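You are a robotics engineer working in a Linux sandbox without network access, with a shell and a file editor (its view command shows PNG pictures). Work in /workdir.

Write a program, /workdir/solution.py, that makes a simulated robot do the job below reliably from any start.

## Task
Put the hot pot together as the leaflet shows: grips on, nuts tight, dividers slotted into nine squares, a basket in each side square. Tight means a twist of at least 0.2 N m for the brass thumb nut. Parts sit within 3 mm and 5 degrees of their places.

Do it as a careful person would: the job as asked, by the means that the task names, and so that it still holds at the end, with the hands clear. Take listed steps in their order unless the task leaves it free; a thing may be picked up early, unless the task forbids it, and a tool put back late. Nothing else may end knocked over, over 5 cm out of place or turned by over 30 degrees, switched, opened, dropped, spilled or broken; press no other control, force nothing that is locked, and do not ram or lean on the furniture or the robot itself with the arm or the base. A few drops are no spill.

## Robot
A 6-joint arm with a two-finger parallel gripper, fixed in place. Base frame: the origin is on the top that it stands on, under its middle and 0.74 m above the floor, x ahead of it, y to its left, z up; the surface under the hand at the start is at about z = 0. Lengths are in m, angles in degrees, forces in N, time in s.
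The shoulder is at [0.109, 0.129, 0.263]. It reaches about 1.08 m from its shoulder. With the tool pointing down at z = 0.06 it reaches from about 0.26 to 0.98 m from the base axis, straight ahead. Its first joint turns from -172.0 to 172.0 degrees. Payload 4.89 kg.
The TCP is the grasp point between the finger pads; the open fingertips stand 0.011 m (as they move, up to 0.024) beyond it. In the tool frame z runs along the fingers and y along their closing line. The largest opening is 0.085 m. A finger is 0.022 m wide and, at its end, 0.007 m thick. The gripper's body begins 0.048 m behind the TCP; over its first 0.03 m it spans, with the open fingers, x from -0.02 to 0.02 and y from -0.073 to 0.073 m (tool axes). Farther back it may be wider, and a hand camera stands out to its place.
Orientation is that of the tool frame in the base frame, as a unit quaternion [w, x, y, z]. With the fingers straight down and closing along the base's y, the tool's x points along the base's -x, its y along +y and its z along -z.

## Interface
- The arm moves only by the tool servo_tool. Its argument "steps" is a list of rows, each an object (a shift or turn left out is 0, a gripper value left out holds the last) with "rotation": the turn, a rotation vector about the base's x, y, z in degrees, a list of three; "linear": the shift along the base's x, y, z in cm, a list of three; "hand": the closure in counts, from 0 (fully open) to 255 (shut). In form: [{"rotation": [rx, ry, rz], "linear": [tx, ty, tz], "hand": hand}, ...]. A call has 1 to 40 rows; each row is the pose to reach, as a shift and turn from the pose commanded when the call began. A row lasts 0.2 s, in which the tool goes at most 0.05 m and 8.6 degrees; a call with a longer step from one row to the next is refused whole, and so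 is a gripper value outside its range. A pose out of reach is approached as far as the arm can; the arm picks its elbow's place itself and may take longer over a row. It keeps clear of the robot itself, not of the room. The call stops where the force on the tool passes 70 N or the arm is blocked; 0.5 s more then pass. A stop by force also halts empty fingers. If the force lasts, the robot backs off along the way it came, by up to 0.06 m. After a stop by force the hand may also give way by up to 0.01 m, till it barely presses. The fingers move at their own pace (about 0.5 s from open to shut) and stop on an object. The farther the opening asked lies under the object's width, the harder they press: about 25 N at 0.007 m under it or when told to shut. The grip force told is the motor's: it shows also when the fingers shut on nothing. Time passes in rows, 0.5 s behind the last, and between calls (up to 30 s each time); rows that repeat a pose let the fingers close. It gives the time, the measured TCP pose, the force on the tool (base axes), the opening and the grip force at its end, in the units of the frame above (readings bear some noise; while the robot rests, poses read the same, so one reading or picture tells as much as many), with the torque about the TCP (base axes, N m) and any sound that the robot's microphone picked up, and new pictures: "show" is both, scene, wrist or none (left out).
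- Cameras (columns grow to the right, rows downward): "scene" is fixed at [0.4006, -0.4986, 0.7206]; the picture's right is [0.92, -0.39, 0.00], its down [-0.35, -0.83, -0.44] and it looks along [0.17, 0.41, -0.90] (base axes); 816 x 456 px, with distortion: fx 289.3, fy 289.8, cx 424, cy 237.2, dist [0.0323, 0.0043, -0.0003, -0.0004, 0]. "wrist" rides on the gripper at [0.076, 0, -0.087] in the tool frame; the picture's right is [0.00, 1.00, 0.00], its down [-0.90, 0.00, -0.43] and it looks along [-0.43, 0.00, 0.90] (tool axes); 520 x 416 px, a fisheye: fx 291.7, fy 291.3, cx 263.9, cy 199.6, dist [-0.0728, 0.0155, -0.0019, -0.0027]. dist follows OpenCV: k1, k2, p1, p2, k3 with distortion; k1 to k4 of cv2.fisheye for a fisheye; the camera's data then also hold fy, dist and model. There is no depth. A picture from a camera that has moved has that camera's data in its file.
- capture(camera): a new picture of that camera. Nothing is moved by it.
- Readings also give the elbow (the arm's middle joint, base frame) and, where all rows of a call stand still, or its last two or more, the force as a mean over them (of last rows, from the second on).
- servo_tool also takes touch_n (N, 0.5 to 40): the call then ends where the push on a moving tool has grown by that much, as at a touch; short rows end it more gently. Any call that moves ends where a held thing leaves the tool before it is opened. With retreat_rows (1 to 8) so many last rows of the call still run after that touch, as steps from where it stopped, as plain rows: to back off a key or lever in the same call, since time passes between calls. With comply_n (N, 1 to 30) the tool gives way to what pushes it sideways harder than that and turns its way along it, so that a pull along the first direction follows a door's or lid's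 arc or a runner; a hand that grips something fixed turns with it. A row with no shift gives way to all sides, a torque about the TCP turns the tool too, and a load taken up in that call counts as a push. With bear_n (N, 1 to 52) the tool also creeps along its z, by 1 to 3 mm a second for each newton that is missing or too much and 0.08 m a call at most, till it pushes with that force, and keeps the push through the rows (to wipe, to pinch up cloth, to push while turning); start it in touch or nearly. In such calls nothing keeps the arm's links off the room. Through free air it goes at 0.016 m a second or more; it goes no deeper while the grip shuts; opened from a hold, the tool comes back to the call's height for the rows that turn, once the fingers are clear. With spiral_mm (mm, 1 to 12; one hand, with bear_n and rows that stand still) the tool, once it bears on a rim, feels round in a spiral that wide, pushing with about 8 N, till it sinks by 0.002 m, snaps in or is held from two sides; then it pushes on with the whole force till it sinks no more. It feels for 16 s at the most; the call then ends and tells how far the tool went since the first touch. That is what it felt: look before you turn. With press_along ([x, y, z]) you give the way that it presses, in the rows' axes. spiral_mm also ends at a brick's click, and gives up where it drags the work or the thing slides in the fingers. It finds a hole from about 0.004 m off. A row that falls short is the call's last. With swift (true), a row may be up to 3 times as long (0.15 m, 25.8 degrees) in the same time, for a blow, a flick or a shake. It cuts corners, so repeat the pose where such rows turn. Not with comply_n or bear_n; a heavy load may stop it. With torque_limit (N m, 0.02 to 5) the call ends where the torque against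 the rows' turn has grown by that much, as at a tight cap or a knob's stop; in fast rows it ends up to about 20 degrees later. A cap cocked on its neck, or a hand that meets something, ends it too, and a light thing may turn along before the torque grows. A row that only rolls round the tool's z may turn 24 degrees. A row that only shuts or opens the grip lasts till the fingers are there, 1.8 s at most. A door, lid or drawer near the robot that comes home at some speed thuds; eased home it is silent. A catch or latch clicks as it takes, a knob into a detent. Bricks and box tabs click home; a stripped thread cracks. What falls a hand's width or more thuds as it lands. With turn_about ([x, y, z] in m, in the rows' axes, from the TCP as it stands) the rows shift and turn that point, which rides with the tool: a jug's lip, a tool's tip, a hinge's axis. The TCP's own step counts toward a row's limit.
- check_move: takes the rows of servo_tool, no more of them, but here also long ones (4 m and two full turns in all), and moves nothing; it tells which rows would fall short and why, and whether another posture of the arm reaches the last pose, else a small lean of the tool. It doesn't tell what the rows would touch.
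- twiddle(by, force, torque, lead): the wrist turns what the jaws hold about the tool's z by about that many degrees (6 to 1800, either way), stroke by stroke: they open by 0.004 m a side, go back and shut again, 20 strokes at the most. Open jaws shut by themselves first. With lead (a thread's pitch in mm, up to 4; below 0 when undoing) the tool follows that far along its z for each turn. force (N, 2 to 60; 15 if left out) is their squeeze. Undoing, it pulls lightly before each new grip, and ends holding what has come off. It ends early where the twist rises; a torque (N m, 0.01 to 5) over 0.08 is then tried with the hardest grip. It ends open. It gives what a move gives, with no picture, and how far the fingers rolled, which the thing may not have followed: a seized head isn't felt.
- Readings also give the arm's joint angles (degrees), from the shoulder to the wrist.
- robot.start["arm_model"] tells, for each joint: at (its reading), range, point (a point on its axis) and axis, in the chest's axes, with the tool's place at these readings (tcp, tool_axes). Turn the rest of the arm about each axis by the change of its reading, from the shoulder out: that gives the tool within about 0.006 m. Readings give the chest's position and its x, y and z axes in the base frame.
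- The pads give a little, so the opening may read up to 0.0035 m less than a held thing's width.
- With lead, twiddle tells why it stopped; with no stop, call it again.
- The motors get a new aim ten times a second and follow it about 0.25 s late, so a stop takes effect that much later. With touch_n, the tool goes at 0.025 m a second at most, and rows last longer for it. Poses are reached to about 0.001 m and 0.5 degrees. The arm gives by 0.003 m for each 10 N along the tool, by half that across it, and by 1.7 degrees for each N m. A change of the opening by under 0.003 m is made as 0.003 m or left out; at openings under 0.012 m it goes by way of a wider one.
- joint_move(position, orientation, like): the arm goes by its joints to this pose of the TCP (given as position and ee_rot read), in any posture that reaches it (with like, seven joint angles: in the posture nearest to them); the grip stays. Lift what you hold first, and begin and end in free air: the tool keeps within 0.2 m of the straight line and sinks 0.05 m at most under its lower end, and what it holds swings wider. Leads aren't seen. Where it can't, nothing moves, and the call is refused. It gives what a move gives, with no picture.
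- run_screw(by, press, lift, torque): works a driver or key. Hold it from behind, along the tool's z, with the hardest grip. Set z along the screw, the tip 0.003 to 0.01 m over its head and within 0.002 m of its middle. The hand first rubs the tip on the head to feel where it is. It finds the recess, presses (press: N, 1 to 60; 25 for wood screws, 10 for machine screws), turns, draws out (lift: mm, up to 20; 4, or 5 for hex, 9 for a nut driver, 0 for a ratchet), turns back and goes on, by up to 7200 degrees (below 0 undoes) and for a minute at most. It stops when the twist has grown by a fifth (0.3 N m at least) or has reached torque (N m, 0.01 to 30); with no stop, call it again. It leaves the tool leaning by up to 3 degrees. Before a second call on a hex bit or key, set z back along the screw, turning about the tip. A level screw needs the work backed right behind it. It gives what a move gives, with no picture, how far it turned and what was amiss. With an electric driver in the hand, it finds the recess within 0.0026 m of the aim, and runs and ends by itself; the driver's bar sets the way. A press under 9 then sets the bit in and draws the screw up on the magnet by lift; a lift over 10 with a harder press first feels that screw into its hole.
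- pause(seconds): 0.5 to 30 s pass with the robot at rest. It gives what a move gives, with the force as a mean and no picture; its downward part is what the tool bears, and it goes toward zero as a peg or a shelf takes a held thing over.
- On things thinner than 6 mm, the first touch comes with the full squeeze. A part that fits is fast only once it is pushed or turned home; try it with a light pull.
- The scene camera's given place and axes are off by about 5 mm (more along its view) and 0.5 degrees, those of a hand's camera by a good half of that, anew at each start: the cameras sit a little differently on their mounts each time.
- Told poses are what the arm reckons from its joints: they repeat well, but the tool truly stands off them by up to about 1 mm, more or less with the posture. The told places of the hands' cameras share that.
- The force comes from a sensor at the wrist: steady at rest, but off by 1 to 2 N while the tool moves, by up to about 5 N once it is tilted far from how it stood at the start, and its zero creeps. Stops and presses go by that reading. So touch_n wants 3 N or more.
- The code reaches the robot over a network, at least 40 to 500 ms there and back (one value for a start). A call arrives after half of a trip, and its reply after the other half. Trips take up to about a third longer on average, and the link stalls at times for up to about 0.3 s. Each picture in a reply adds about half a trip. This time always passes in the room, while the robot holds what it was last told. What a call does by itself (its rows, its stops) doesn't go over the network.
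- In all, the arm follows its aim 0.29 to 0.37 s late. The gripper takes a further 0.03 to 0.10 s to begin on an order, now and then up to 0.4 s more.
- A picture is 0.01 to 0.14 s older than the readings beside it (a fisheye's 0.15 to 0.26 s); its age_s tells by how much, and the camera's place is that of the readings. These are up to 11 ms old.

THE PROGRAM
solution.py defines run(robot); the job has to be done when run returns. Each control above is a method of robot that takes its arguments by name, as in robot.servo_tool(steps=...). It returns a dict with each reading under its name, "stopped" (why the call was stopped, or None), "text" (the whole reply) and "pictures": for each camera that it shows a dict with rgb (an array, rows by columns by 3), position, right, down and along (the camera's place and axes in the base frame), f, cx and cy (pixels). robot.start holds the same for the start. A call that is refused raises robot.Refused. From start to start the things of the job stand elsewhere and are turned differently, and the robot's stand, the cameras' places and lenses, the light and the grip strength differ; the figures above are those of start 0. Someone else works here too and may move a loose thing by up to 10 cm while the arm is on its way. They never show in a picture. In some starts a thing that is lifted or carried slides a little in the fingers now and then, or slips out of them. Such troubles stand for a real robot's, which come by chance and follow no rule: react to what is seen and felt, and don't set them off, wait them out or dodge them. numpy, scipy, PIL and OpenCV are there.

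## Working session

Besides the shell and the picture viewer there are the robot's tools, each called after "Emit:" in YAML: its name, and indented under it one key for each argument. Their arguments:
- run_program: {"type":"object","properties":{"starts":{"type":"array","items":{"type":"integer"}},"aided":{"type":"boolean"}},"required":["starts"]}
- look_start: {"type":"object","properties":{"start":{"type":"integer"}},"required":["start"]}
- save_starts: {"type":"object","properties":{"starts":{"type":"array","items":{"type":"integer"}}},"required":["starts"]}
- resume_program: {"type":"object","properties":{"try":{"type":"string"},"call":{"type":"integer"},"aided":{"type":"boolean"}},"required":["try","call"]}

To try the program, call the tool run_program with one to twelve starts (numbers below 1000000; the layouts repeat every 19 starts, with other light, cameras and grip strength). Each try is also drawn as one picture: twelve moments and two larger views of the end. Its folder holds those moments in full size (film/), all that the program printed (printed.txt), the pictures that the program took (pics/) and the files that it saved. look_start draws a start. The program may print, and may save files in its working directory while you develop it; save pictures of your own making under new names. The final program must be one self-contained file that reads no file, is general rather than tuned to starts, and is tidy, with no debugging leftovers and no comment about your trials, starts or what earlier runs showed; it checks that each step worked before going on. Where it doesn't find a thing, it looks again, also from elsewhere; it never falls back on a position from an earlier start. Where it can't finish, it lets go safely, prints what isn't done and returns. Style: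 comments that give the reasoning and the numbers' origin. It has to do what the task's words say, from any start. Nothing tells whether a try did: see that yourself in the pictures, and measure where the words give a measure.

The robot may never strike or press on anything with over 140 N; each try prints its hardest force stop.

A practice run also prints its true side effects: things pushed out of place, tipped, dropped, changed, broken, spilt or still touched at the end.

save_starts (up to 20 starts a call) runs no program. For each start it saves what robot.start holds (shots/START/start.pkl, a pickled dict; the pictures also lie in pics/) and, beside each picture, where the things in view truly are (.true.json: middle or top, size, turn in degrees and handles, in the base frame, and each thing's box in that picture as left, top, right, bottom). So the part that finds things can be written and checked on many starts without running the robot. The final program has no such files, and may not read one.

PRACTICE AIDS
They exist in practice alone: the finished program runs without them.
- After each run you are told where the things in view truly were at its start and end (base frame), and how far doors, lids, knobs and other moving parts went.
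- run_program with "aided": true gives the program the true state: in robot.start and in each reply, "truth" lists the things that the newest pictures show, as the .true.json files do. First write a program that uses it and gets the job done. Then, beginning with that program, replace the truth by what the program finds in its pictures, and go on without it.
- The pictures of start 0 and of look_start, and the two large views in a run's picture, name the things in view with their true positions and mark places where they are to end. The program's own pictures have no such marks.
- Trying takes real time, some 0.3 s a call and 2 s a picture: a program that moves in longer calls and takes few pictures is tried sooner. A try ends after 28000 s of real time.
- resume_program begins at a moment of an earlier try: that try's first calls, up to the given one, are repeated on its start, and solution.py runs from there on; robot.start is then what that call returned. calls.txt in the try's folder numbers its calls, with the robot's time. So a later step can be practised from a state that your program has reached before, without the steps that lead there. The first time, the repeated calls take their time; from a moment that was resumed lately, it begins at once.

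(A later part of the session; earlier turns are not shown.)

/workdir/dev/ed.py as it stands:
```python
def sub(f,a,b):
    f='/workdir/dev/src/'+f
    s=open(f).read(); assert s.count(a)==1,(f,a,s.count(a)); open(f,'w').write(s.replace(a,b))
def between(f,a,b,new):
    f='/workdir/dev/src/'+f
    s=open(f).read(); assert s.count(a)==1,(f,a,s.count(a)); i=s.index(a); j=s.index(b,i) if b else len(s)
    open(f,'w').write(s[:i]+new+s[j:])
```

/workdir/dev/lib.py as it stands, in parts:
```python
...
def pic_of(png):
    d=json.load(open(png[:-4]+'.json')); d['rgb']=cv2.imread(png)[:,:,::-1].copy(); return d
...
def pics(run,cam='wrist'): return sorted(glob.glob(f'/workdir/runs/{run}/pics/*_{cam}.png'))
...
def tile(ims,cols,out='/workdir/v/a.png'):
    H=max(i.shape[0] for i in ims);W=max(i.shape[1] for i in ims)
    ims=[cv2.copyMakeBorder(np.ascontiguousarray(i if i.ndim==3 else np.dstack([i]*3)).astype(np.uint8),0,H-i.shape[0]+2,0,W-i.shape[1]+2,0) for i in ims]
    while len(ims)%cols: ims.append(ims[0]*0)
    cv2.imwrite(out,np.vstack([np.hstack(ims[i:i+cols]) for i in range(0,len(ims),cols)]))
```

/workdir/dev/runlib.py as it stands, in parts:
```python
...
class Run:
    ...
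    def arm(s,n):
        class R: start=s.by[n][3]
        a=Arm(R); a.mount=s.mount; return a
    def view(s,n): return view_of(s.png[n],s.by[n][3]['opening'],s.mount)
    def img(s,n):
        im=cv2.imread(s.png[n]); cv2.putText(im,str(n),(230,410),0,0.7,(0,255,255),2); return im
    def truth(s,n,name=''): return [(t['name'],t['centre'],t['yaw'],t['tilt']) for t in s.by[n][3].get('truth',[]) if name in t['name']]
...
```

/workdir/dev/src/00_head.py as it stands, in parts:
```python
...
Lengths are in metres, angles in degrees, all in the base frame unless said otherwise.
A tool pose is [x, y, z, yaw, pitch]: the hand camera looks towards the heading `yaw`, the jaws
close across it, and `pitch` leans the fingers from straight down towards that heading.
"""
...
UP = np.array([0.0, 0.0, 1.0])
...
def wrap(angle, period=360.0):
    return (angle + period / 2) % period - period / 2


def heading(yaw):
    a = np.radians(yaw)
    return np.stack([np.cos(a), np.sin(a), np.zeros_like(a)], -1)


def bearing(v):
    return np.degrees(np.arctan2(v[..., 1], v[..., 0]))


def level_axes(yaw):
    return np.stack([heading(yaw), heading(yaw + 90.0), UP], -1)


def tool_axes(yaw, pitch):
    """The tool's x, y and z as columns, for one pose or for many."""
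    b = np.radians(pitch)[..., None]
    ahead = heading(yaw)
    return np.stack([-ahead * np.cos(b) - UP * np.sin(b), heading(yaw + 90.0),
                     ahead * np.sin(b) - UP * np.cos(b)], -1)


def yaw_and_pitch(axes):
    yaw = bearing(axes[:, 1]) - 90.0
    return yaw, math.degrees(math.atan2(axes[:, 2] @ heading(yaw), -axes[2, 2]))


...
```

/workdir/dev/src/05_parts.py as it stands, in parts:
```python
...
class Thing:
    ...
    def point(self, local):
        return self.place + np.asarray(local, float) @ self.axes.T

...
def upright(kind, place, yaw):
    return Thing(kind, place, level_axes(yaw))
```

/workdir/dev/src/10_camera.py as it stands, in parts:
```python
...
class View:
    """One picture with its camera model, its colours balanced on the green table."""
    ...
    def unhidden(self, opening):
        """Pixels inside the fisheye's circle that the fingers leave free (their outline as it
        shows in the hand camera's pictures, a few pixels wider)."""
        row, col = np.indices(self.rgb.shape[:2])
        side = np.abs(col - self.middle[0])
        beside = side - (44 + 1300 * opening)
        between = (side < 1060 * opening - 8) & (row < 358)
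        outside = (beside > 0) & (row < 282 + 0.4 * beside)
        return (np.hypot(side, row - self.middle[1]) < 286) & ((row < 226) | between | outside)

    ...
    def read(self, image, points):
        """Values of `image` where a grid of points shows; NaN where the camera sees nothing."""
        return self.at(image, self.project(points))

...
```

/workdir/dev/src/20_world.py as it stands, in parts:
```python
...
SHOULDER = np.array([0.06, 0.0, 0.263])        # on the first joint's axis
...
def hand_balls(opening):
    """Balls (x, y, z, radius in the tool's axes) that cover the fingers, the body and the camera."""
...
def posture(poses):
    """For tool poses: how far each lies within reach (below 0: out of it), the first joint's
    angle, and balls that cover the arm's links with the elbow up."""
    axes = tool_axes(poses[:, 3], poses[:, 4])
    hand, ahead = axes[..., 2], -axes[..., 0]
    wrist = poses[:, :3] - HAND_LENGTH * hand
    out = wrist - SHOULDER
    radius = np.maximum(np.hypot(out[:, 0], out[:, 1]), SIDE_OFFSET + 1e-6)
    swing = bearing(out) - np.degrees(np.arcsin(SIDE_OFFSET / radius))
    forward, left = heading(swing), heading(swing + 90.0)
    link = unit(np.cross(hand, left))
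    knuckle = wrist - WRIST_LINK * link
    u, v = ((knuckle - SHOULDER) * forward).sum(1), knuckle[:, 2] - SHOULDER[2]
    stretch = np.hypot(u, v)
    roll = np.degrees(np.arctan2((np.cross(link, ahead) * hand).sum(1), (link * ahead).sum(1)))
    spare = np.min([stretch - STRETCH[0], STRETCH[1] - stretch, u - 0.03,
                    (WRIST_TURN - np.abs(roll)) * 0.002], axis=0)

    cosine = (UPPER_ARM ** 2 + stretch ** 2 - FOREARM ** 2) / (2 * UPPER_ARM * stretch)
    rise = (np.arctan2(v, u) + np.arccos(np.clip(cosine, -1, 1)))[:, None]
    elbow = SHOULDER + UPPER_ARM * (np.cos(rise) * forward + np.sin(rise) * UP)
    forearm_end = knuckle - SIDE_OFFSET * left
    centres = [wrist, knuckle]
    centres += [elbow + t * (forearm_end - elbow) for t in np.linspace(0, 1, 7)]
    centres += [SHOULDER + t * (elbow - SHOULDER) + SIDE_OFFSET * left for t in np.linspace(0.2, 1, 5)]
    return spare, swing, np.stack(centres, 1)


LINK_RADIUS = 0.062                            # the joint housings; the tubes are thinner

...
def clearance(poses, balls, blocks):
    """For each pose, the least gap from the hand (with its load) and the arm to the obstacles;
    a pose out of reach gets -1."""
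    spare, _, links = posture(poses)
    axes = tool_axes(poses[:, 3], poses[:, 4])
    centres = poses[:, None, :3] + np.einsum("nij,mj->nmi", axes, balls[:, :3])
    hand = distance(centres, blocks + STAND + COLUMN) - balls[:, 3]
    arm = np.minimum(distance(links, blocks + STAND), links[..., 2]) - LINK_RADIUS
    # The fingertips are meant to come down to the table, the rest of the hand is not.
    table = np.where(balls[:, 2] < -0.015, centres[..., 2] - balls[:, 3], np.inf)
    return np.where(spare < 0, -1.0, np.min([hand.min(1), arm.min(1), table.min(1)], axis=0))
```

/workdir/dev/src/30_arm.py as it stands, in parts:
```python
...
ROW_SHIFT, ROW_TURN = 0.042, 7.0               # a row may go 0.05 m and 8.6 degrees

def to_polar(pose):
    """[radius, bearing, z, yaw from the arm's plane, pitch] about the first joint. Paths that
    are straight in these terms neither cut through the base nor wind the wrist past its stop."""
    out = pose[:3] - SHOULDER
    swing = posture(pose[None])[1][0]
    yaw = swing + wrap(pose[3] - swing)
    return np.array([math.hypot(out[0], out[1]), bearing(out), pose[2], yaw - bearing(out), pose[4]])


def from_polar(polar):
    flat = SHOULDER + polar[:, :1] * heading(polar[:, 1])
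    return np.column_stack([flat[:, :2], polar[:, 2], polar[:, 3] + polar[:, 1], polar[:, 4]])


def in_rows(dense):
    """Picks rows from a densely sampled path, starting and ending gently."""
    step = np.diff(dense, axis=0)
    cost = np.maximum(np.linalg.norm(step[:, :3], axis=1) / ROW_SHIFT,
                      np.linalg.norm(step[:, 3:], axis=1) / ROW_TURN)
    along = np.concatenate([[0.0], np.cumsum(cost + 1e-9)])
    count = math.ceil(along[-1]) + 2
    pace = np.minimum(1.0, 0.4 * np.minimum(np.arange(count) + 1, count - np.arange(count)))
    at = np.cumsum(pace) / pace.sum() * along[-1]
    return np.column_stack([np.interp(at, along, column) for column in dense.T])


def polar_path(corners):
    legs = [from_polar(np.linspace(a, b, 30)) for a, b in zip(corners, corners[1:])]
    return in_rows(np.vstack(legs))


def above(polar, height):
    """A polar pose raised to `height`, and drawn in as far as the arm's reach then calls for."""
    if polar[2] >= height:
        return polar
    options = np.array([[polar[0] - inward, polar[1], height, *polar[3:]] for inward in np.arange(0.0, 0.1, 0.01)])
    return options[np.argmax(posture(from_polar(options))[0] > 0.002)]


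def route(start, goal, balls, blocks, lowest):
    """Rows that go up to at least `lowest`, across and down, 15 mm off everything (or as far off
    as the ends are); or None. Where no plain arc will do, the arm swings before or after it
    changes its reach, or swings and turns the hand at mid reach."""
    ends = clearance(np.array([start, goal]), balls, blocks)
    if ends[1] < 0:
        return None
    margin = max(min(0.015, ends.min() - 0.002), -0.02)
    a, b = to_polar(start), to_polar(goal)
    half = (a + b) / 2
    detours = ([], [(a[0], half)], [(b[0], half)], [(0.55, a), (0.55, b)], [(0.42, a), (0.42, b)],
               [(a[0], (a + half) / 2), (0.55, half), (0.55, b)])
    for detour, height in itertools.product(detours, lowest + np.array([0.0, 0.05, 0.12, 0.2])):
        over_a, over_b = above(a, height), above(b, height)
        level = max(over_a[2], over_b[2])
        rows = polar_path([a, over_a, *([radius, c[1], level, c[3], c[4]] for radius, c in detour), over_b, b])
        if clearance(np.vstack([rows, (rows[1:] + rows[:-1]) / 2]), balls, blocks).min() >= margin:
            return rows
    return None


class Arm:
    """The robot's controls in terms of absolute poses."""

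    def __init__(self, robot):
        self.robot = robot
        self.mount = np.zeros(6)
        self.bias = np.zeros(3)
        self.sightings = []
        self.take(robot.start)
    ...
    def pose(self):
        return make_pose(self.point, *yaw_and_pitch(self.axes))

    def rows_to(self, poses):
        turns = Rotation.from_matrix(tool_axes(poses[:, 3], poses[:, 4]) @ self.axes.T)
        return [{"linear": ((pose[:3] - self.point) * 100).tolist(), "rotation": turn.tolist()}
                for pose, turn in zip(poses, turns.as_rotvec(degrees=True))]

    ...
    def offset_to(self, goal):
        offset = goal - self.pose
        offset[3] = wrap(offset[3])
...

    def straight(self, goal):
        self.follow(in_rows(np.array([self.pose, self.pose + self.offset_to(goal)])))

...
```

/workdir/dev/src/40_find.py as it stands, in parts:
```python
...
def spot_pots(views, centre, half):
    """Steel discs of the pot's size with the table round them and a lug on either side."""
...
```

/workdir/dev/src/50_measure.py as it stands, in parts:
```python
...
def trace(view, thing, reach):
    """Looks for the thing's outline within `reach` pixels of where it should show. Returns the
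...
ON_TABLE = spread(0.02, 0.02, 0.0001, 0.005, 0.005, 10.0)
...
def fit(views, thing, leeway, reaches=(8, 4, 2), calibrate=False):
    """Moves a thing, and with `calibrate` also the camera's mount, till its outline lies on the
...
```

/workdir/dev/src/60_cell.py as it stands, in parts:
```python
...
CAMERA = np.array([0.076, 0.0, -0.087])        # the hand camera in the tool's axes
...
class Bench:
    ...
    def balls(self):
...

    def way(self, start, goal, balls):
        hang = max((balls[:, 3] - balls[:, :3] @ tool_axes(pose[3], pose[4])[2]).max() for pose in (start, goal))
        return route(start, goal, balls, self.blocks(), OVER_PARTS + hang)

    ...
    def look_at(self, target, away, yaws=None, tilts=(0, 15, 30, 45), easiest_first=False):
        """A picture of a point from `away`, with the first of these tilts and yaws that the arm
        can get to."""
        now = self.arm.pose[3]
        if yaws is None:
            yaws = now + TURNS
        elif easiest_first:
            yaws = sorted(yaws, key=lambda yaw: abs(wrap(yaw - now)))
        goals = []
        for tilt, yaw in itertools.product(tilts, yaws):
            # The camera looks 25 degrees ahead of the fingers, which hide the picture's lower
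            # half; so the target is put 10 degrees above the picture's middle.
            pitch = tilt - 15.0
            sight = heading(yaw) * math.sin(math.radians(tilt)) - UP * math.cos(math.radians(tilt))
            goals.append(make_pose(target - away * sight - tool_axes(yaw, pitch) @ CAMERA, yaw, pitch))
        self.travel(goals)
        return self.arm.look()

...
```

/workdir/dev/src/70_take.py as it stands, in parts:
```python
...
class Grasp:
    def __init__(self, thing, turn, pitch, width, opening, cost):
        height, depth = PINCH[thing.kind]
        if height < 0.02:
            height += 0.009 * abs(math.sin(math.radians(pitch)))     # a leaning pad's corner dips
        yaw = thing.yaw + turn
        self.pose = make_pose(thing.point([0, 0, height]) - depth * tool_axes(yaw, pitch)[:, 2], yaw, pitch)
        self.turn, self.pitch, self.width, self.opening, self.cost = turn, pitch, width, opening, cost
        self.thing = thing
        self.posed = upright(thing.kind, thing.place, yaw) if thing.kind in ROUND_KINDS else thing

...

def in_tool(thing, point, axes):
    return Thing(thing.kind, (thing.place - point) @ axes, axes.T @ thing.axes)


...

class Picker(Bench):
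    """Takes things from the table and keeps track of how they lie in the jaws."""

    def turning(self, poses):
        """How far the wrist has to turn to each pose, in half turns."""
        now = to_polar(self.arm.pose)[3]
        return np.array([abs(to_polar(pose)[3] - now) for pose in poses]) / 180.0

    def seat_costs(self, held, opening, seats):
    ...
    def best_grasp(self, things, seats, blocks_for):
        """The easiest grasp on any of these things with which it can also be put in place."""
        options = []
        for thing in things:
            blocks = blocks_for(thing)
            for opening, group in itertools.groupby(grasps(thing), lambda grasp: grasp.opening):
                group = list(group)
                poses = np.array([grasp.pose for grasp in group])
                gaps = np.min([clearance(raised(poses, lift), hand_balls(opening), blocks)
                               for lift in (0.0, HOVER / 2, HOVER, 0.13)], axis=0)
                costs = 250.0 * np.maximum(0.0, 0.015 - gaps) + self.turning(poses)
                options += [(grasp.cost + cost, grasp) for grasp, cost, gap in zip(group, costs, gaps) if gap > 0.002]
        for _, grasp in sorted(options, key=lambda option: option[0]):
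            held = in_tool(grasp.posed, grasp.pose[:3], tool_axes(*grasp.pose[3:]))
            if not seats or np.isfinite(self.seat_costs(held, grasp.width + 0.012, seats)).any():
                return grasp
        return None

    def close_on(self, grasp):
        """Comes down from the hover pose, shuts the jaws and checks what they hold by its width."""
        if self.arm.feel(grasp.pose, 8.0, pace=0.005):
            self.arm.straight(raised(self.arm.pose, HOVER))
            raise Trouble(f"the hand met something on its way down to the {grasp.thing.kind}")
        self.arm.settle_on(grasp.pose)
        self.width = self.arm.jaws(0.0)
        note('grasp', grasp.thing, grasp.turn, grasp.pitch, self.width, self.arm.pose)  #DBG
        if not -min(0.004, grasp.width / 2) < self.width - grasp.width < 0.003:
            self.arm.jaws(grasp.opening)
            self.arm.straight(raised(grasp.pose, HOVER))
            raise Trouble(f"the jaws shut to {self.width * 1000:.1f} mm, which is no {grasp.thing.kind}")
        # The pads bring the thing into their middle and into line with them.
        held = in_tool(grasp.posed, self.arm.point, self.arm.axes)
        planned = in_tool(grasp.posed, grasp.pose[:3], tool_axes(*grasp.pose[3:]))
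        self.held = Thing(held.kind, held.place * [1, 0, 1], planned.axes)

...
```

```bash
cd /workdir; cat runs/018_start13/log.txt | cut -c1-200 | head; echo; grep -v 'spot\|rack rack' runs/018_start11/log.txt | sed -n '/grasp grip/,$p' | tail -22 | cut -c1-170; for s in 5 7 12; do echo "-- $s"; grep -E 'divider divider|== a div|hover|TROUBLE' runs/018_start$s/log.txt | sed -n '/== a div/,$p' | sed -E 's/,10.0 yaw//; s/ tilt[^]]*//; s/divider divider//' | awk '{k=$1; $1="";$2=""; if(k!=p) printf "\n%s", k; printf "%s", $0; p=k}' | cut -c1-220 | head -16; done
```

```text
[0 0] == the survey
[3 3.5] TROUBLE the arm has no free way there
[7 8.9] TROUBLE the arm has no free way there
[11 14.3] TROUBLE the arm has no free way there
[12 16.6] cpu 2.198

[39 90.2] SLID
[39 90.2] load grip [-0.49 -0.14  3.41] -0.3639 0.9789
[41 94.0] load grip [ 0.1315 -0.0349 -0.0004] 4.399e-05 0.9787
[46 105.1]   STOP servo_tool stopped in row 20: touch (0.636 -0.0446 0.0889) (-0.3 -0.2 0.6) 0.0281
[46 105.1] lowered -0.8098 (-0.3 -0.2 0.6)
[48 108.3] == a grip
[54 128.8] hover grip[978.6,-304.3,-0.2 yaw 57.68 tilt -0.0,0.0] 0.9922 [-1.0885 -0.6078 -0.1854]
[60 140.6] grasp grip[978.6,-304.3,-0.0 yaw 57.68 tilt 0.0,0.0] 270 30 0.0792 [  0.97  -0.3    0.03 -32.22  30.04]
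[61 141.7] load grip [-0.6099  0.1925  0.3617] 0.004266 0.9583
[64 149.1] pot pot with one grip[559.4,-169.8,-0.2 yaw 58.60 tilt 0.0,-0.0] 0.41 [-0.5128  0.1938 -0.1701]
[66 152.0] pot pot with one grip[559.3,-169.7,-0.3 yaw 58.65 tilt 0.0,-0.0] 0.42 [-0.0194  0.0897 -0.1887]
[68 154.9] pot pot with one grip[559.3,-169.8,-0.3 yaw 58.70 tilt 0.0,0.0] 0.43 [-0.1014 -0.2797 -0.0529]
[68 154.9] TROUBLE the pot is not where it was
[71 159.0] pot pot with one grip[559.2,-169.7,-0.2 yaw 58.71 tilt 0.0,0.0] 0.41 [-0.1976  0.0417 -0.1434]
[73 161.9] pot pot with one grip[559.3,-169.8,-0.3 yaw 58.68 tilt 0.0,0.0] 0.43 [ 0.0858 -0.0759 -0.1129]
[75 164.8] pot pot with one grip[559.4,-169.8,-0.3 yaw 58.71 tilt 0.0,-0.0] 0.415 [ 0.0642 -0.0492 -0.1266]
[75 164.8] TROUBLE the pot is not where it was
[78 168.9] pot pot with one grip[559.4,-169.7,-0.3 yaw 58.73 tilt 0.0,-0.0] 0.435 [-0.0883  0.0112 -0.1671]
[80 171.8] pot pot with one grip[559.5,-169.8,-0.3 yaw 58.63 tilt 0.0,0.0] 0.41 [ 0.0832 -0.1717 -0.0691]
[82 174.7] pot pot with one grip[559.5,-169.8,-0.3 yaw 58.59 tilt 0.0,0.0] 0.435 [ 0.0123 -0.0739 -0.1485]
[82 174.7] TROUBLE the pot is not where it was
[83 176.0] cpu 10.86
-- 5

[137  == a divider
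[140  [405.9,41.8 49.50] 0.6797 0.02975  [436.2,15.4 49.50] 0.8154 -0.002518  [375.4,67.8 49.50] 0.5418 0.5649  [343.5,92.2 49.50] 0.4637 0.5622
[145  [404.9,41.1 49.50] 0.6662 -0.01814  [435.2,15.4 49.50] 0.711 0.02349  [373.9,66.8 49.50] 0.5898 0.6503  [344.2,93.6 49.50] 0.512 0.6023
[148  hover 0.875 0.9472
[167  == a divider
[170  [405.5,42.0 49.50] 0.6133 -0.005985  [435.5,15.8 49.50] 0.7909 -0.003082  [344.5,93.8 49.50] 0.4521 0.4919  TROUBLE the rack holds no divider with its slots up
[174  [405.7,41.9 49.50] 0.6047 -0.01461  [435.9,15.2 49.50] 0.7959 -0.01341  [344.6,93.5 49.50] 0.4581 0.4785  TROUBLE the rack holds no divider with its slots up
[178  [404.9,41.2 49.50] 0.551 -0.009822  [435.4,15.5 49.50] 0.7439 -0.01012  [344.2,93.3 49.50] 0.4512 0.4904  TROUBLE the rack holds no divider with its slots up
-- 7

[133  == a divider
[136  [287.8,312.3 24.00] 0.9044 -0.01838  [304.0,275.5 24.00] 0.8919 0.009293  [320.4,239.0 24.00] 0.8365 0.6605  [336.6,202.2 24.00] 0.8944 0.635
[139  [304.4,275.0 24.00] 0.8016 -0.02777  [288.4,312.0 24.00] 0.868 -0.04325  [320.5,238.6 24.00] 0.8554 0.6433  [337.1,202.4 24.00] 0.7139 0.43
[142  hover 0.625 0.9627
[160  == a divider
[163  [288.3,312.1 24.00] 0.822 -0.03497  [304.7,275.7 24.00] 0.7301 -0.03239  [336.5,202.6 24.00] 0.7818 0.5629
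[166  hover 0.625 0.9565
[184  == a divider
[187  [304.5,275.6 24.00] 0.7139 -0.00167  [288.6,312.2 24.00] 0.9241 -0.03718
[190  hover -0.125 0.9613
[208  == a divider
[211  [312.0,322.6 24.00] 0.5 -0.008976
[214  [265.2,302.2 24.00] 0.5 -0.02586
[217  [259.0,299.4 24.00] 0.5 -0.03535
[220  [301.4,317.6 23.50] 0.4857 -0.03053  TROUBLE no dividers were seen in the rack
-- 12

[123  == a divider
[126  [363.2,-165.4 2.50] 0.7699 -0.04203  [359.9,-125.4 3.00] 0.5504 0.6349  [379.6,-204.7 2.50] 0.5 -0.005758  [359.2,-85.4 3.00] 0.6704 0.5485
[129  hover 0.125 0.9122
[147  == a divider
[150  [363.2,-165.7 3.00] 0.7935 -0.05621  [365.7,-206.2 3.00] 0.9173 0.0122  [360.9,-126.3 3.00] 0.7239 0.579
[153  hover 0.125 0.8483
[171  == a divider
[174  [364.9,-206.4 3.00] 0.9002 0.03298  [363.2,-166.3 3.00] 0.6998 0.01681
[177  hover -0.125 0.966
[195  == a divider
[198  [388.9,-204.8 3.00] 0.5 -0.01802
[201  [339.4,-207.0 2.50] 0.5 -0.0172
[204  [343.9,-207.0 3.00] 0.5 0.01972
[207  [343.7,-206.9 3.00] 0.5 -0.01124  TROUBLE no dividers were seen in the rack
[211  [389.1,-204.9 3.00] 0.5 -0.01167
```

```bash
cd /workdir; cat > /tmp/a.py <<'EOF'
exec(open('/workdir/dev/runlib.py').read())
ims=[]
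for s,n in [(5,170),(7,211),(12,198),(12,126)]:
    r=Run(f'018_start{s}'); im=r.img(n)
    ims.append(cv2.resize(im[20:260,100:420],None,fx=2.4,fy=2.4,interpolation=cv2.INTER_CUBIC))
    print(s,[t[1:3] for t in r.truth(n,'divider')])
tile(ims,2)
EOF
python3 /tmp/a.py
```

```text
5 [([0.344, 0.094, 0.039], 50.0), ([0.524, -0.168, 0.033], 27.0), ([0.404, 0.042, 0.039], 50.0), ([0.435, 0.016, 0.039], 50.0), ([0.389, 0.055, 0.014], -40.0)]
7 [([0.281, 0.533, 0.033], -161.0), ([0.257, 0.6, 0.033], -161.0), ([0.302, 0.578, 0.033], -71.0), ([0.288, 0.312, 0.039], -156.0), ([0.313, 0.257, 0.014], 114.0)]
12 [([0.287, -0.374, 0.033], 16.0), ([0.307, -0.443, 0.033], 16.0), ([0.332, -0.398, 0.033], -74.0), ([0.365, -0.206, 0.039], 3.0), ([0.362, -0.146, 0.014], -87.0)]
12 []
```

View /workdir/v/a.png

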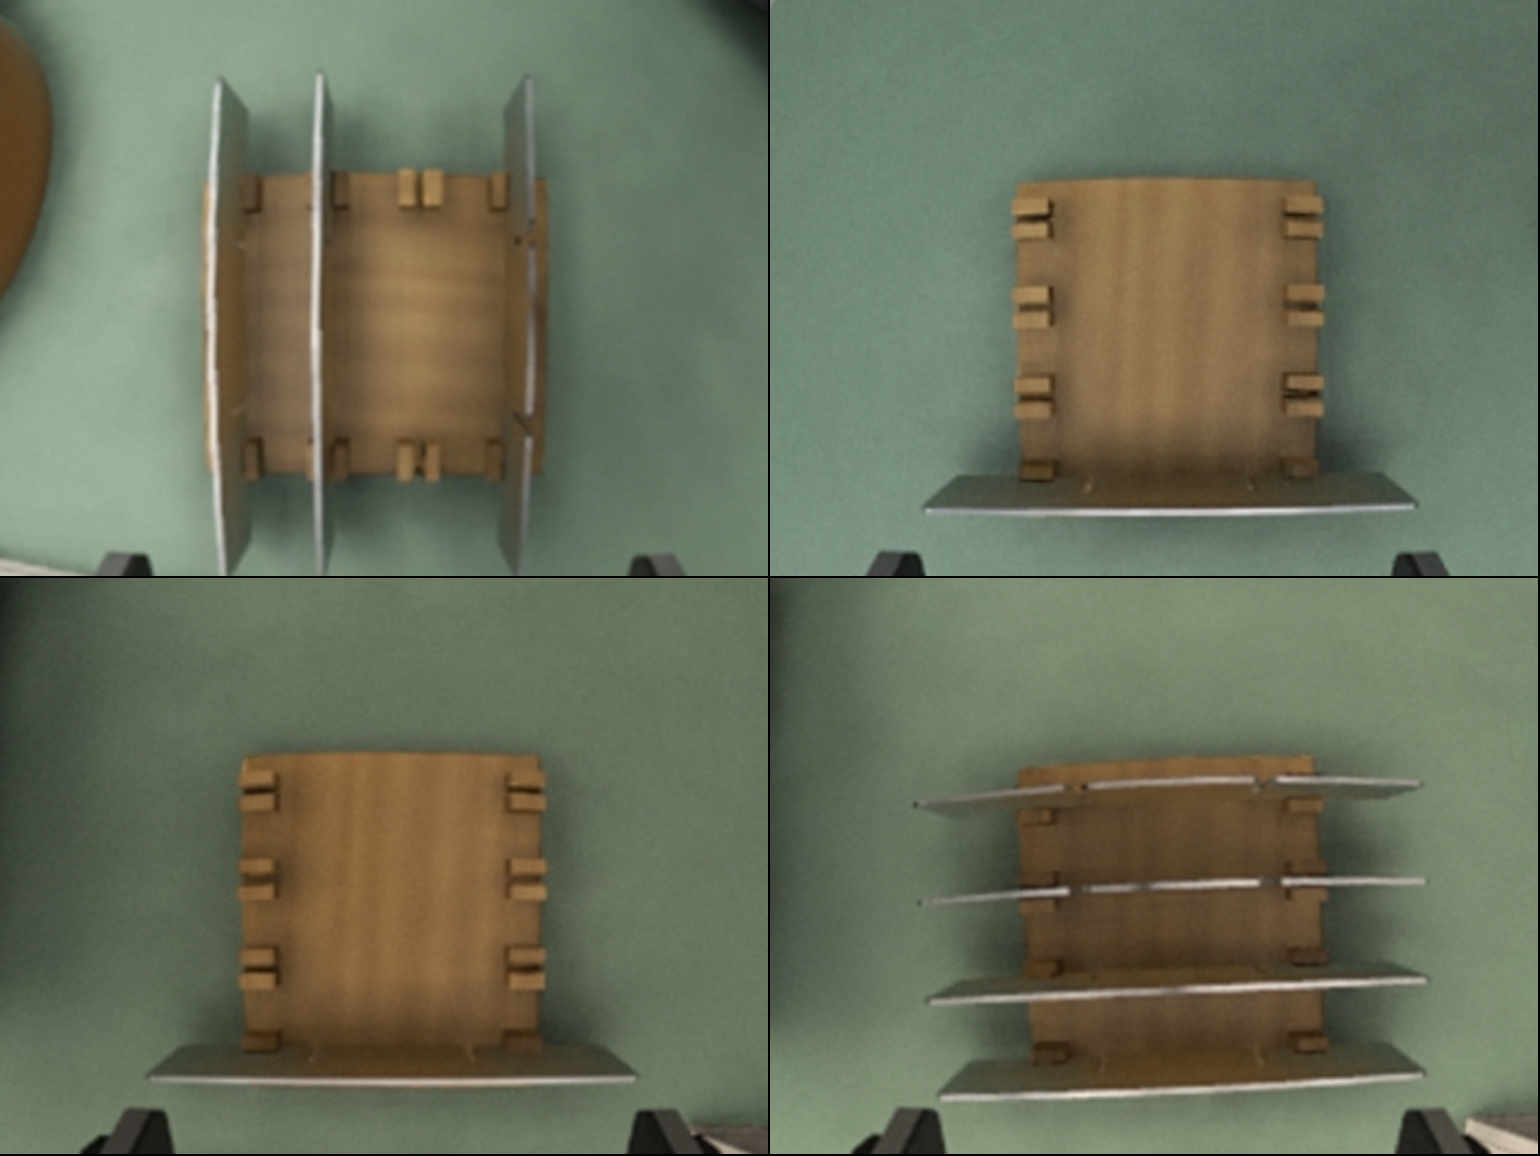

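```bash
cd /workdir; cat > dev/moved.py <<'EOF'
exec(open('/workdir/dev/runlib.py').read())
for run in sorted(sum([glob.glob(f'/workdir/runs/{p}_*') for p in sys.argv[1:]],[])):
    r=Run(os.path.basename(run)); seen=[]; out=[]
    for n in sorted(r.by):
        c=r.by[n]
        if not c[3].get('pictures'): continue
        for t in c[3].get('truth',[]):
            p=np.array(t['centre'])
            table={'hot pot':.042,'divider':.039,'dipping basket':.055,'wooden grip':.007,'brass thumb nut':.007,'divider rack':.014,'leaflet':.133}[t['name']]
            if abs(p[2]-table)>0.0015: continue
            same=[s for s in seen if s[0]==t['name']]
            d=[np.linalg.norm(s[1]-p) for s in same]
            if not d or min(d)>0.012:
                full={'hot pot':1,'divider':4,'dipping basket':4,'wooden grip':2,'brass thumb nut':2,'divider rack':1,'leaflet':1}[t['name']]
                if len(same)>=full: out.append((n,c[3]['clock'],t['name'],p.tolist(),round(min(d),3)))
                seen.append([t['name'],p])
            else: same[int(np.argmin(d))][1]=p
    print(r.run,out)
EOF
python3 dev/moved.py 013 014 015 016 018; grep -B12 'TROUBLE' runs/018_start2/log.txt | grep -v 'rack rack\|spot grip\|spot nut' | cut -c1-170
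```

```text
013_start3 [(33, 75.8, 'wooden grip', [0.107, -0.514, 0.007], np.float64(0.083))]
014_start3 []
015_start3 []
016_start0 []
016_start3 []
018_start1 []
018_start10 [(115, 404.3, 'brass thumb nut', [0.736, -0.251, 0.007], np.float64(0.142))]
018_start11 []
018_start12 []
018_start13 []
018_start2 []
018_start4 []
018_start5 []
018_start6 []
018_start7 []
018_start8 []
018_start9 []
[306 1101.5] hover basket[930.2,-561.8,0.0 yaw -158.06 tilt -0.0,-0.0] 0.789 [ 7.86 -8.12  0.05]
[309 1113.4] spot basket ((0.86 0.922 -0.554 0))
[313 1126.9] hover basket[930.2,-561.7,0.1 yaw -159.51 tilt -0.0,-0.0] 0.7818 [ 7.8  -8.    0.05]
[316 1138.9] spot basket ((0.86 0.922 -0.554 0))
[320 1152.4] hover basket[930.3,-561.9,0.0 yaw -158.07 tilt -0.0,-0.0] 0.8257 [ 7.92 -8.19  0.05]
[320 1152.4] TROUBLE no basket was seen plainly enough to take it
```

```bash
cd /workdir; cat > /tmp/a.py <<'EOF'
exec(open('/workdir/dev/runlib.py').read())
r=Run('018_start13')
for n in (1,2,3): print(r.by[n][1], r.by[n][3].get('position'), r.by[n][3].get('ee_rot'))
a=r.arm(2); print(a.pose, posture(a.pose[None])[:2], clearance(a.pose[None],hand_balls(0.085),[]))
v=View(pic_of(pics('018_start13','scene')[1])); print(spot_pots([v],SHOULDER,0.9)[:3])
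r=Run('018_start6'); n=max(r.by); a=r.arm(n); print(a.pose)
for s in (8,9,12):
    r=Run(f'018_start{s}'); L=open(f'runs/{r.run}/log.txt').read().split('\n')
    for l in L:
        if '] grasp ' in l:
            n=int(l[1:].split()[0]); k=l.split('grasp ')[1].split('[')[0]
            m=[m for m in range(n+1,n+6) if m in r.png and r.by[m][3]['position'][2]>0.15]
            if m: print(k,r.by[m[0]][3]['ft_force'][2],end='; ')
    print()
EOF
python3 /tmp/a.py; grep -v 'rack rack\|spot grip\|spot nut' runs/018_start6/log.txt | tail -9 | cut -c1-150
```

```text
servo_tool [-0.0509, -0.5585, 0.4004] [-0.001, 0.0, 1.0, 0.0]
servo_tool [-0.0509, -0.5586, 0.4003] [-0.001, 0.0, 1.0, 0.0]
capture None None
[-0.0509 -0.5586  0.4003  0.     -0.1146] (array([0.1064]), array([-114.7925])) [-0.0272]
[(0.7494442462921143, array([ 0.3 , -0.49,  0.  ]), np.float64(4.0)), (0.34975409507751465, array([ 0.565, -0.525,  0.   ]), np.float64(160.0)), (0.33029207587242126, array([ 0.555, -0.29 ,  0.   ]), np.float64(64.0))]
[  0.3503  -0.8963   0.2213 -45.0317  14.9545]
grip 0.2; grip -0.1; nut 0.0; nut -0.4; divider -1.4; divider -1.0; divider -1.1; divider -0.5; basket 0.0; basket 0.1; basket 0.0; basket 0.4; 
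grip -0.3; grip -0.6; nut -0.8; nut 0.8; divider -2.3; divider -2.5; divider -1.0; divider -0.2; 
grip -0.2; grip -1.3; nut -0.4; nut -0.8; divider -0.7; divider -0.3; divider -1.9; 
[308 985.3] lowered -0.1325 (0.4 0.2 2.5)
[310 988.5] == a basket
[312 994.9] spot basket ((0.98 0.4 -0.946 0))
[313 996.9] TROUBLE the arm has no free way there
[316 1001.2] spot basket ((0.97 0.4 -0.944 0))
[317 1002.9] TROUBLE the arm has no free way there
[320 1006.8] spot basket ((0.98 0.4 -0.944 0))
[321 1008.6] TROUBLE the arm has no free way there
[322 1009.8] cpu 37.79
```

```bash
cd /workdir; cat > /tmp/a.py <<'EOF'
exec(open('/workdir/dev/runlib.py').read())
res={}
for s in (1,2,5,6,7,8,9,10,12):
    r=Run(f'018_start{s}'); L=open(f'runs/{r.run}/log.txt').read().split('\n'); pot=None; prev=None
    for l in L:
        m=re.match(r'\[(\d+) [\d.]+\] (?:pot|calib) (pot[a-z ]*)\[([-\d.]+),([-\d.]+),[-\d.]+ yaw ([-\d.]+)',l)
        if m: prev=pot; pot=upright(m[2],[float(m[3])/1e3,float(m[4])/1e3,0],float(m[5])); n0=int(m[1]); done=False
        m=re.match(r'\[(\d+) [\d.]+\] load (\w+)?',l)
        if m and pot and int(m[1])==n0+2 and not done:
            done=True; kind=m[2] if m[2] in('grip','nut','basket') else 'divider'
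            p,share,_=fit([r.view(n0+2)],pot,ON_TABLE)
            cnt=trace(r.view(n0+2),p,2)[3]
            a=r.arm(n0+2); loc=(a.point*[1,1,0]-pot.place)@pot.axes
            d=(p.point(loc)-pot.point(loc))@level_axes(a.pose[3])*1e3
            res.setdefault(kind,[]).append([share,cnt,d[0],d[1],wrap(p.yaw-pot.yaw)])
for k,v in res.items():
    v=np.array(v); print(k,len(v)); print(np.percentile(v,[0,10,50,90,100],axis=0).round(2).T)
EOF
python3 /tmp/a.py
```

```text
grip 18
[[  0.48   0.49   0.61   0.66   0.67]
 [ 87.    88.4   96.5  111.9  141.  ]
 [ -5.35  -0.98   0.74   1.23   2.56]
 [ -5.67  -1.35   0.03   1.97   4.4 ]
 [ -0.98  -0.34   0.18   0.73   2.34]]
nut 17
[[  0.     0.37   0.94   1.     1.03]
 [  0.    12.8   39.    55.2   79.  ]
 [-19.62  -0.87   0.3    1.28   3.89]
 [ -1.48  -0.86   0.65   5.35   9.29]
 [ -8.5   -0.22   0.     0.25   0.61]]
divider 31
[[  0.71   0.9    0.96   0.98   0.99]
 [ 91.   117.   119.   122.   122.  ]
 [ -0.38  -0.16   0.13   0.29   0.47]
 [ -0.64  -0.5   -0.01   0.35   0.48]
 [ -0.74  -0.19  -0.06   0.15   0.22]]
basket 22
[[  0.61   0.77   0.97   0.98   1.  ]
 [ 31.    66.1   82.   123.3  143.  ]
 [ -0.49  -0.41   0.02   0.28   1.04]
 [ -1.09  -0.6    0.07   0.51   0.89]
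 [ -0.31  -0.22   0.01   0.53   0.88]]
```

```bash
cd /workdir/dev && cp -r src src_v1 && cat > /tmp/e.py <<'EOF'
exec(open('/workdir/dev/ed.py').read())
sub('00_head.py','''A tool pose is [x, y, z, yaw, pitch]: the hand camera looks towards the heading `yaw`, the jaws
close across it, and `pitch` leans the fingers from straight down towards that heading.''',
'''A tool pose is [x, y, z, yaw, pitch, roll]: the hand camera looks towards the heading `yaw` and
the jaws close across it; `pitch` leans the fingers from straight down towards that heading, and
`roll` leans them to its right.''')
between('00_head.py','def tool_axes(yaw, pitch):',None,'''def tool_axes(pose):
    """The tool's x, y and z as columns, for one pose or for many."""
    ahead, left = heading(pose[..., 3]), heading(pose[..., 3] + 90.0)
    pitch, roll = np.radians(pose[..., 4:5]), np.radians(pose[..., 5:6])
    down = ahead * np.sin(pitch) - UP * np.cos(pitch)
    return np.stack([-ahead * np.cos(pitch) - UP * np.sin(pitch), left * np.cos(roll) + down * np.sin(roll),
                     down * np.cos(roll) - left * np.sin(roll)], -1)


def make_pose(point, yaw, pitch=0.0, roll=0.0):
    return np.array([*point, yaw, pitch, roll], float)


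def pose_of(point, axes):
    x, y, z = axes.T
    return make_pose(point, bearing(-x), *np.degrees([math.asin(-x[2]), math.atan2(-y[2], -z[2])]))


def shifted(pose, by):
    return pose + [*by, 0.0, 0.0, 0.0]


def raised(pose, by):
    return shifted(pose, by * UP)


''')
sub('10_camera.py','''        return (np.hypot(side, row - self.middle[1]) < 286) & ((row < 226) | between | outside)''',
'''        ahead = row < 226 + 210 * opening
        return (np.hypot(side, row - self.middle[1]) < 286) & (ahead | between | outside)''')
sub('20_world.py',"    axes = tool_axes(poses[:, 3], poses[:, 4])\n    hand, ahead","    axes = tool_axes(poses)\n    hand, ahead")
sub('20_world.py',"    axes = tool_axes(poses[:, 3], poses[:, 4])\n    centres = poses[:, None, :3] + np.einsum(\"nij,mj->nmi\", axes, balls[:, :3])",
"    centres = poses[:, None, :3] + np.einsum(\"nij,mj->nmi\", tool_axes(poses), balls[:, :3])")
sub('20_world.py',"LINK_RADIUS = 0.062                            # the joint housings; the tubes are thinner",
"# The radii of those balls: joint housings, and the thinner tubes between them.\nLINK_RADII = np.array([0.055, 0.062, 0.062, *[0.048] * 5, *[0.062] * 6])")
sub('20_world.py',"- LINK_RADIUS","- LINK_RADII")
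between('30_arm.py','def to_polar(pose):','def polar_path(corners):','''def to_polar(pose):
    """[radius, bearing, z, yaw from the arm's plane, pitch, roll] about the first joint. Paths that
    are straight in these terms neither cut through the base nor wind the wrist past its stop."""
    out = pose[:3] - SHOULDER
    swing = posture(pose[None])[1][0]
    yaw = swing + wrap(pose[3] - swing)
    return np.array([math.hypot(out[0], out[1]), bearing(out), pose[2], yaw - bearing(out), *pose[4:]])


def from_polar(polar):
    flat = SHOULDER + polar[:, :1] * heading(polar[:, 1])
    return np.column_stack([flat[:, :2], polar[:, 2], polar[:, 3] + polar[:, 1], polar[:, 4:]])


def in_rows(dense):
    """Picks rows from a densely sampled path, starting and ending gently."""
    turns = Rotation.from_matrix(tool_axes(dense))
    cost = np.maximum(np.linalg.norm(np.diff(dense[:, :3], axis=0), axis=1) / ROW_SHIFT,
                      np.degrees((turns[1:] * turns[:-1].inv()).magnitude()) / ROW_TURN)
    along = np.concatenate([[0.0], np.cumsum(cost + 1e-9)])
    count = math.ceil(along[-1]) + 2
    pace = np.minimum(1.0, 0.4 * np.minimum(np.arange(count) + 1, count - np.arange(count)))
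    at = np.cumsum(pace) / pace.sum() * along[-1]
    return np.column_stack([np.interp(at, along, column) for column in dense.T])


''')
between('30_arm.py','def route(start, goal','class Arm:','''def route(start, goal, balls, blocks, lowest):
    """Rows that go up to at least `lowest`, across and down, 15 mm off everything (or as far off
    as the ends are); or None. Where no plain arc will do, the arm swings before or after it
    changes its reach, or swings and turns the hand at mid reach."""
    ends = clearance(np.array([start, goal]), balls, blocks)
    if ends[1] < 0:
        return None
    margin = np.clip(ends.min() - 0.002, 0.0, 0.015)
    a, b = to_polar(start), to_polar(goal)
    half = (a + b) / 2
    detours = ([], [(a[0], half)], [(b[0], half)], [(0.55, a), (0.55, b)], [(0.42, a), (0.42, b)],
               [(a[0], (a + half) / 2), (0.55, half), (0.55, b)])
    for detour, height in itertools.product(detours, lowest + np.array([0.0, 0.05, 0.12, 0.2])):
        over_a, over_b = above(a, height), above(b, height)
        level = max(over_a[2], over_b[2])
        rows = polar_path([a, over_a, *([radius, c[1], level, *c[3:]] for radius, c in detour), over_b, b])
        poses = np.vstack([rows, (rows[1:] + rows[:-1]) / 2])
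        # From a start that is too close to something, the way has to lead steadily out.
        leaving = max(ends[0], -0.05) - 0.002 + 0.1 * np.linalg.norm(poses[:, :3] - start[:3], axis=1)
        if (clearance(poses, balls, blocks) >= np.minimum(margin, leaving)).all():
            return rows
    return None


''')
sub('30_arm.py',"make_pose(self.point, *yaw_and_pitch(self.axes))","pose_of(self.point, self.axes)")
sub('30_arm.py',"tool_axes(poses[:, 3], poses[:, 4]) @ self.axes.T","tool_axes(poses) @ self.axes.T")
sub('30_arm.py',"in_rows(np.array([self.pose, self.pose + self.offset_to(goal)]))","in_rows(self.pose + np.linspace(0, self.offset_to(goal), 10))")
sub('60_cell.py',"tool_axes(pose[3], pose[4])[2]","tool_axes(pose)[2]")
sub('60_cell.py','''            pitch = tilt - 15.0
            sight = heading(yaw) * math.sin(math.radians(tilt)) - UP * math.cos(math.radians(tilt))
            goals.append(make_pose(target - away * sight - tool_axes(yaw, pitch) @ CAMERA, yaw, pitch))''',
'''            pose = make_pose(target, yaw, tilt - 15.0)
            sight = heading(yaw) * math.sin(math.radians(tilt)) - UP * math.cos(math.radians(tilt))
            goals.append(shifted(pose, -away * sight - tool_axes(pose) @ CAMERA))''')
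sub('70_take.py','''        self.pose = make_pose(thing.point([0, 0, height]) - depth * tool_axes(yaw, pitch)[:, 2], yaw, pitch)''',
'''        pinch = make_pose(thing.point([0, 0, height]), yaw, pitch)
        self.pose = shifted(pinch, -depth * tool_axes(pinch)[:, 2])''')
between('70_take.py','def in_tool(thing','class Picker','''def in_tool(thing, pose):
    axes = tool_axes(pose)
    return Thing(thing.kind, (thing.place - pose[:3]) @ axes, axes.T @ thing.axes)


def tool_pose(held, seat):
    """The tool pose that brings a held thing onto its seat."""
    axes = seat.axes @ held.axes.T
    return pose_of(seat.place - axes @ held.place, axes)


''')
s=open('/workdir/dev/src/70_take.py').read()
s=s.replace("grasp.pose[:3], tool_axes(*grasp.pose[3:]))","grasp.pose)").replace("self.arm.point, self.arm.axes)","self.arm.pose)")
open('/workdir/dev/src/70_take.py','w').write(s)
EOF
python3 /tmp/e.py && ./build.sh && grep -n 'tool_axes\|yaw_and' src/[0-9]*.py | cut -c1-140; cat lay.py | head -30
```

```text
1377 solution.py
src/00_head.py:50:def tool_axes(pose):
src/20_world.py:31:    axes = tool_axes(poses)
src/20_world.py:115:    centres = poses[:, None, :3] + np.einsum("nij,mj->nmi", tool_axes(poses), balls[:, :3])
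src/30_arm.py:25:    turns = Rotation.from_matrix(tool_axes(dense))
src/30_arm.py:97:        turns = Rotation.from_matrix(tool_axes(poses) @ self.axes.T)
src/60_cell.py:34:        hang = max((balls[:, 3] - balls[:, :3] @ tool_axes(pose)[2]).max() for pose in (start, goal))
src/60_cell.py:62:            goals.append(shifted(pose, -away * sight - tool_axes(pose) @ CAMERA))
src/70_take.py:20:        self.pose = shifted(pinch, -depth * tool_axes(pinch)[:, 2])
src/70_take.py:46:    axes = tool_axes(pose)
import sys,json,pickle,glob; sys.path.insert(0,'dev')
from cam import *
tiles=[]
S=190
for k in range(19):
    st=pickle.load(open(f'shots/{k}/start.pkl','rb'))
    pic=st['pictures']['scene']; v=Scene(pic)
    g=np.stack(np.meshgrid(np.arange(1.1,-1.1,-1/S),np.arange(1.2,-0.6,-1/S)),-1)[...,::-1]
    P=np.concatenate([g,0*g[...,:1]],-1); uv=v.project(P).astype(np.float32)
    q=(P-v.p)@v.R; uv[(q[...,2]<0.05)|(np.hypot(q[...,0],q[...,1])/np.maximum(q[...,2],1e-3)>2.2)]=-1
    im=cv2.remap(pic['rgb'][:,:,::-1].copy(),uv[...,0],uv[...,1],cv2.INTER_LINEAR)
    px=lambda p:(int((1.1-p[1])*S),int((1.2-p[0])*S))
    cv2.circle(im,px((0.06,0)),4,(0,0,255),-1); cv2.circle(im,px((0.06,0)),int(.92*S),(0,0,255),1)
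    cv2.circle(im,px(st['position']),4,(255,0,255),-1); cv2.circle(im,px(v.p),4,(0,255,255),-1)
    cv2.putText(im,f"{k} z{st['position'][2]:.2f}",(5,20),0,0.6,(0,255,255),2)
    tiles.append(im)
tiles.append(tiles[0]*0)
cv2.imwrite('v/a.png',np.vstack([np.hstack(tiles[i:i+4]) for i in range(0,12,4)]))
cv2.imwrite('v/b.png',np.vstack([np.hstack(tiles[i:i+4]) for i in range(12,20,4)]))
```

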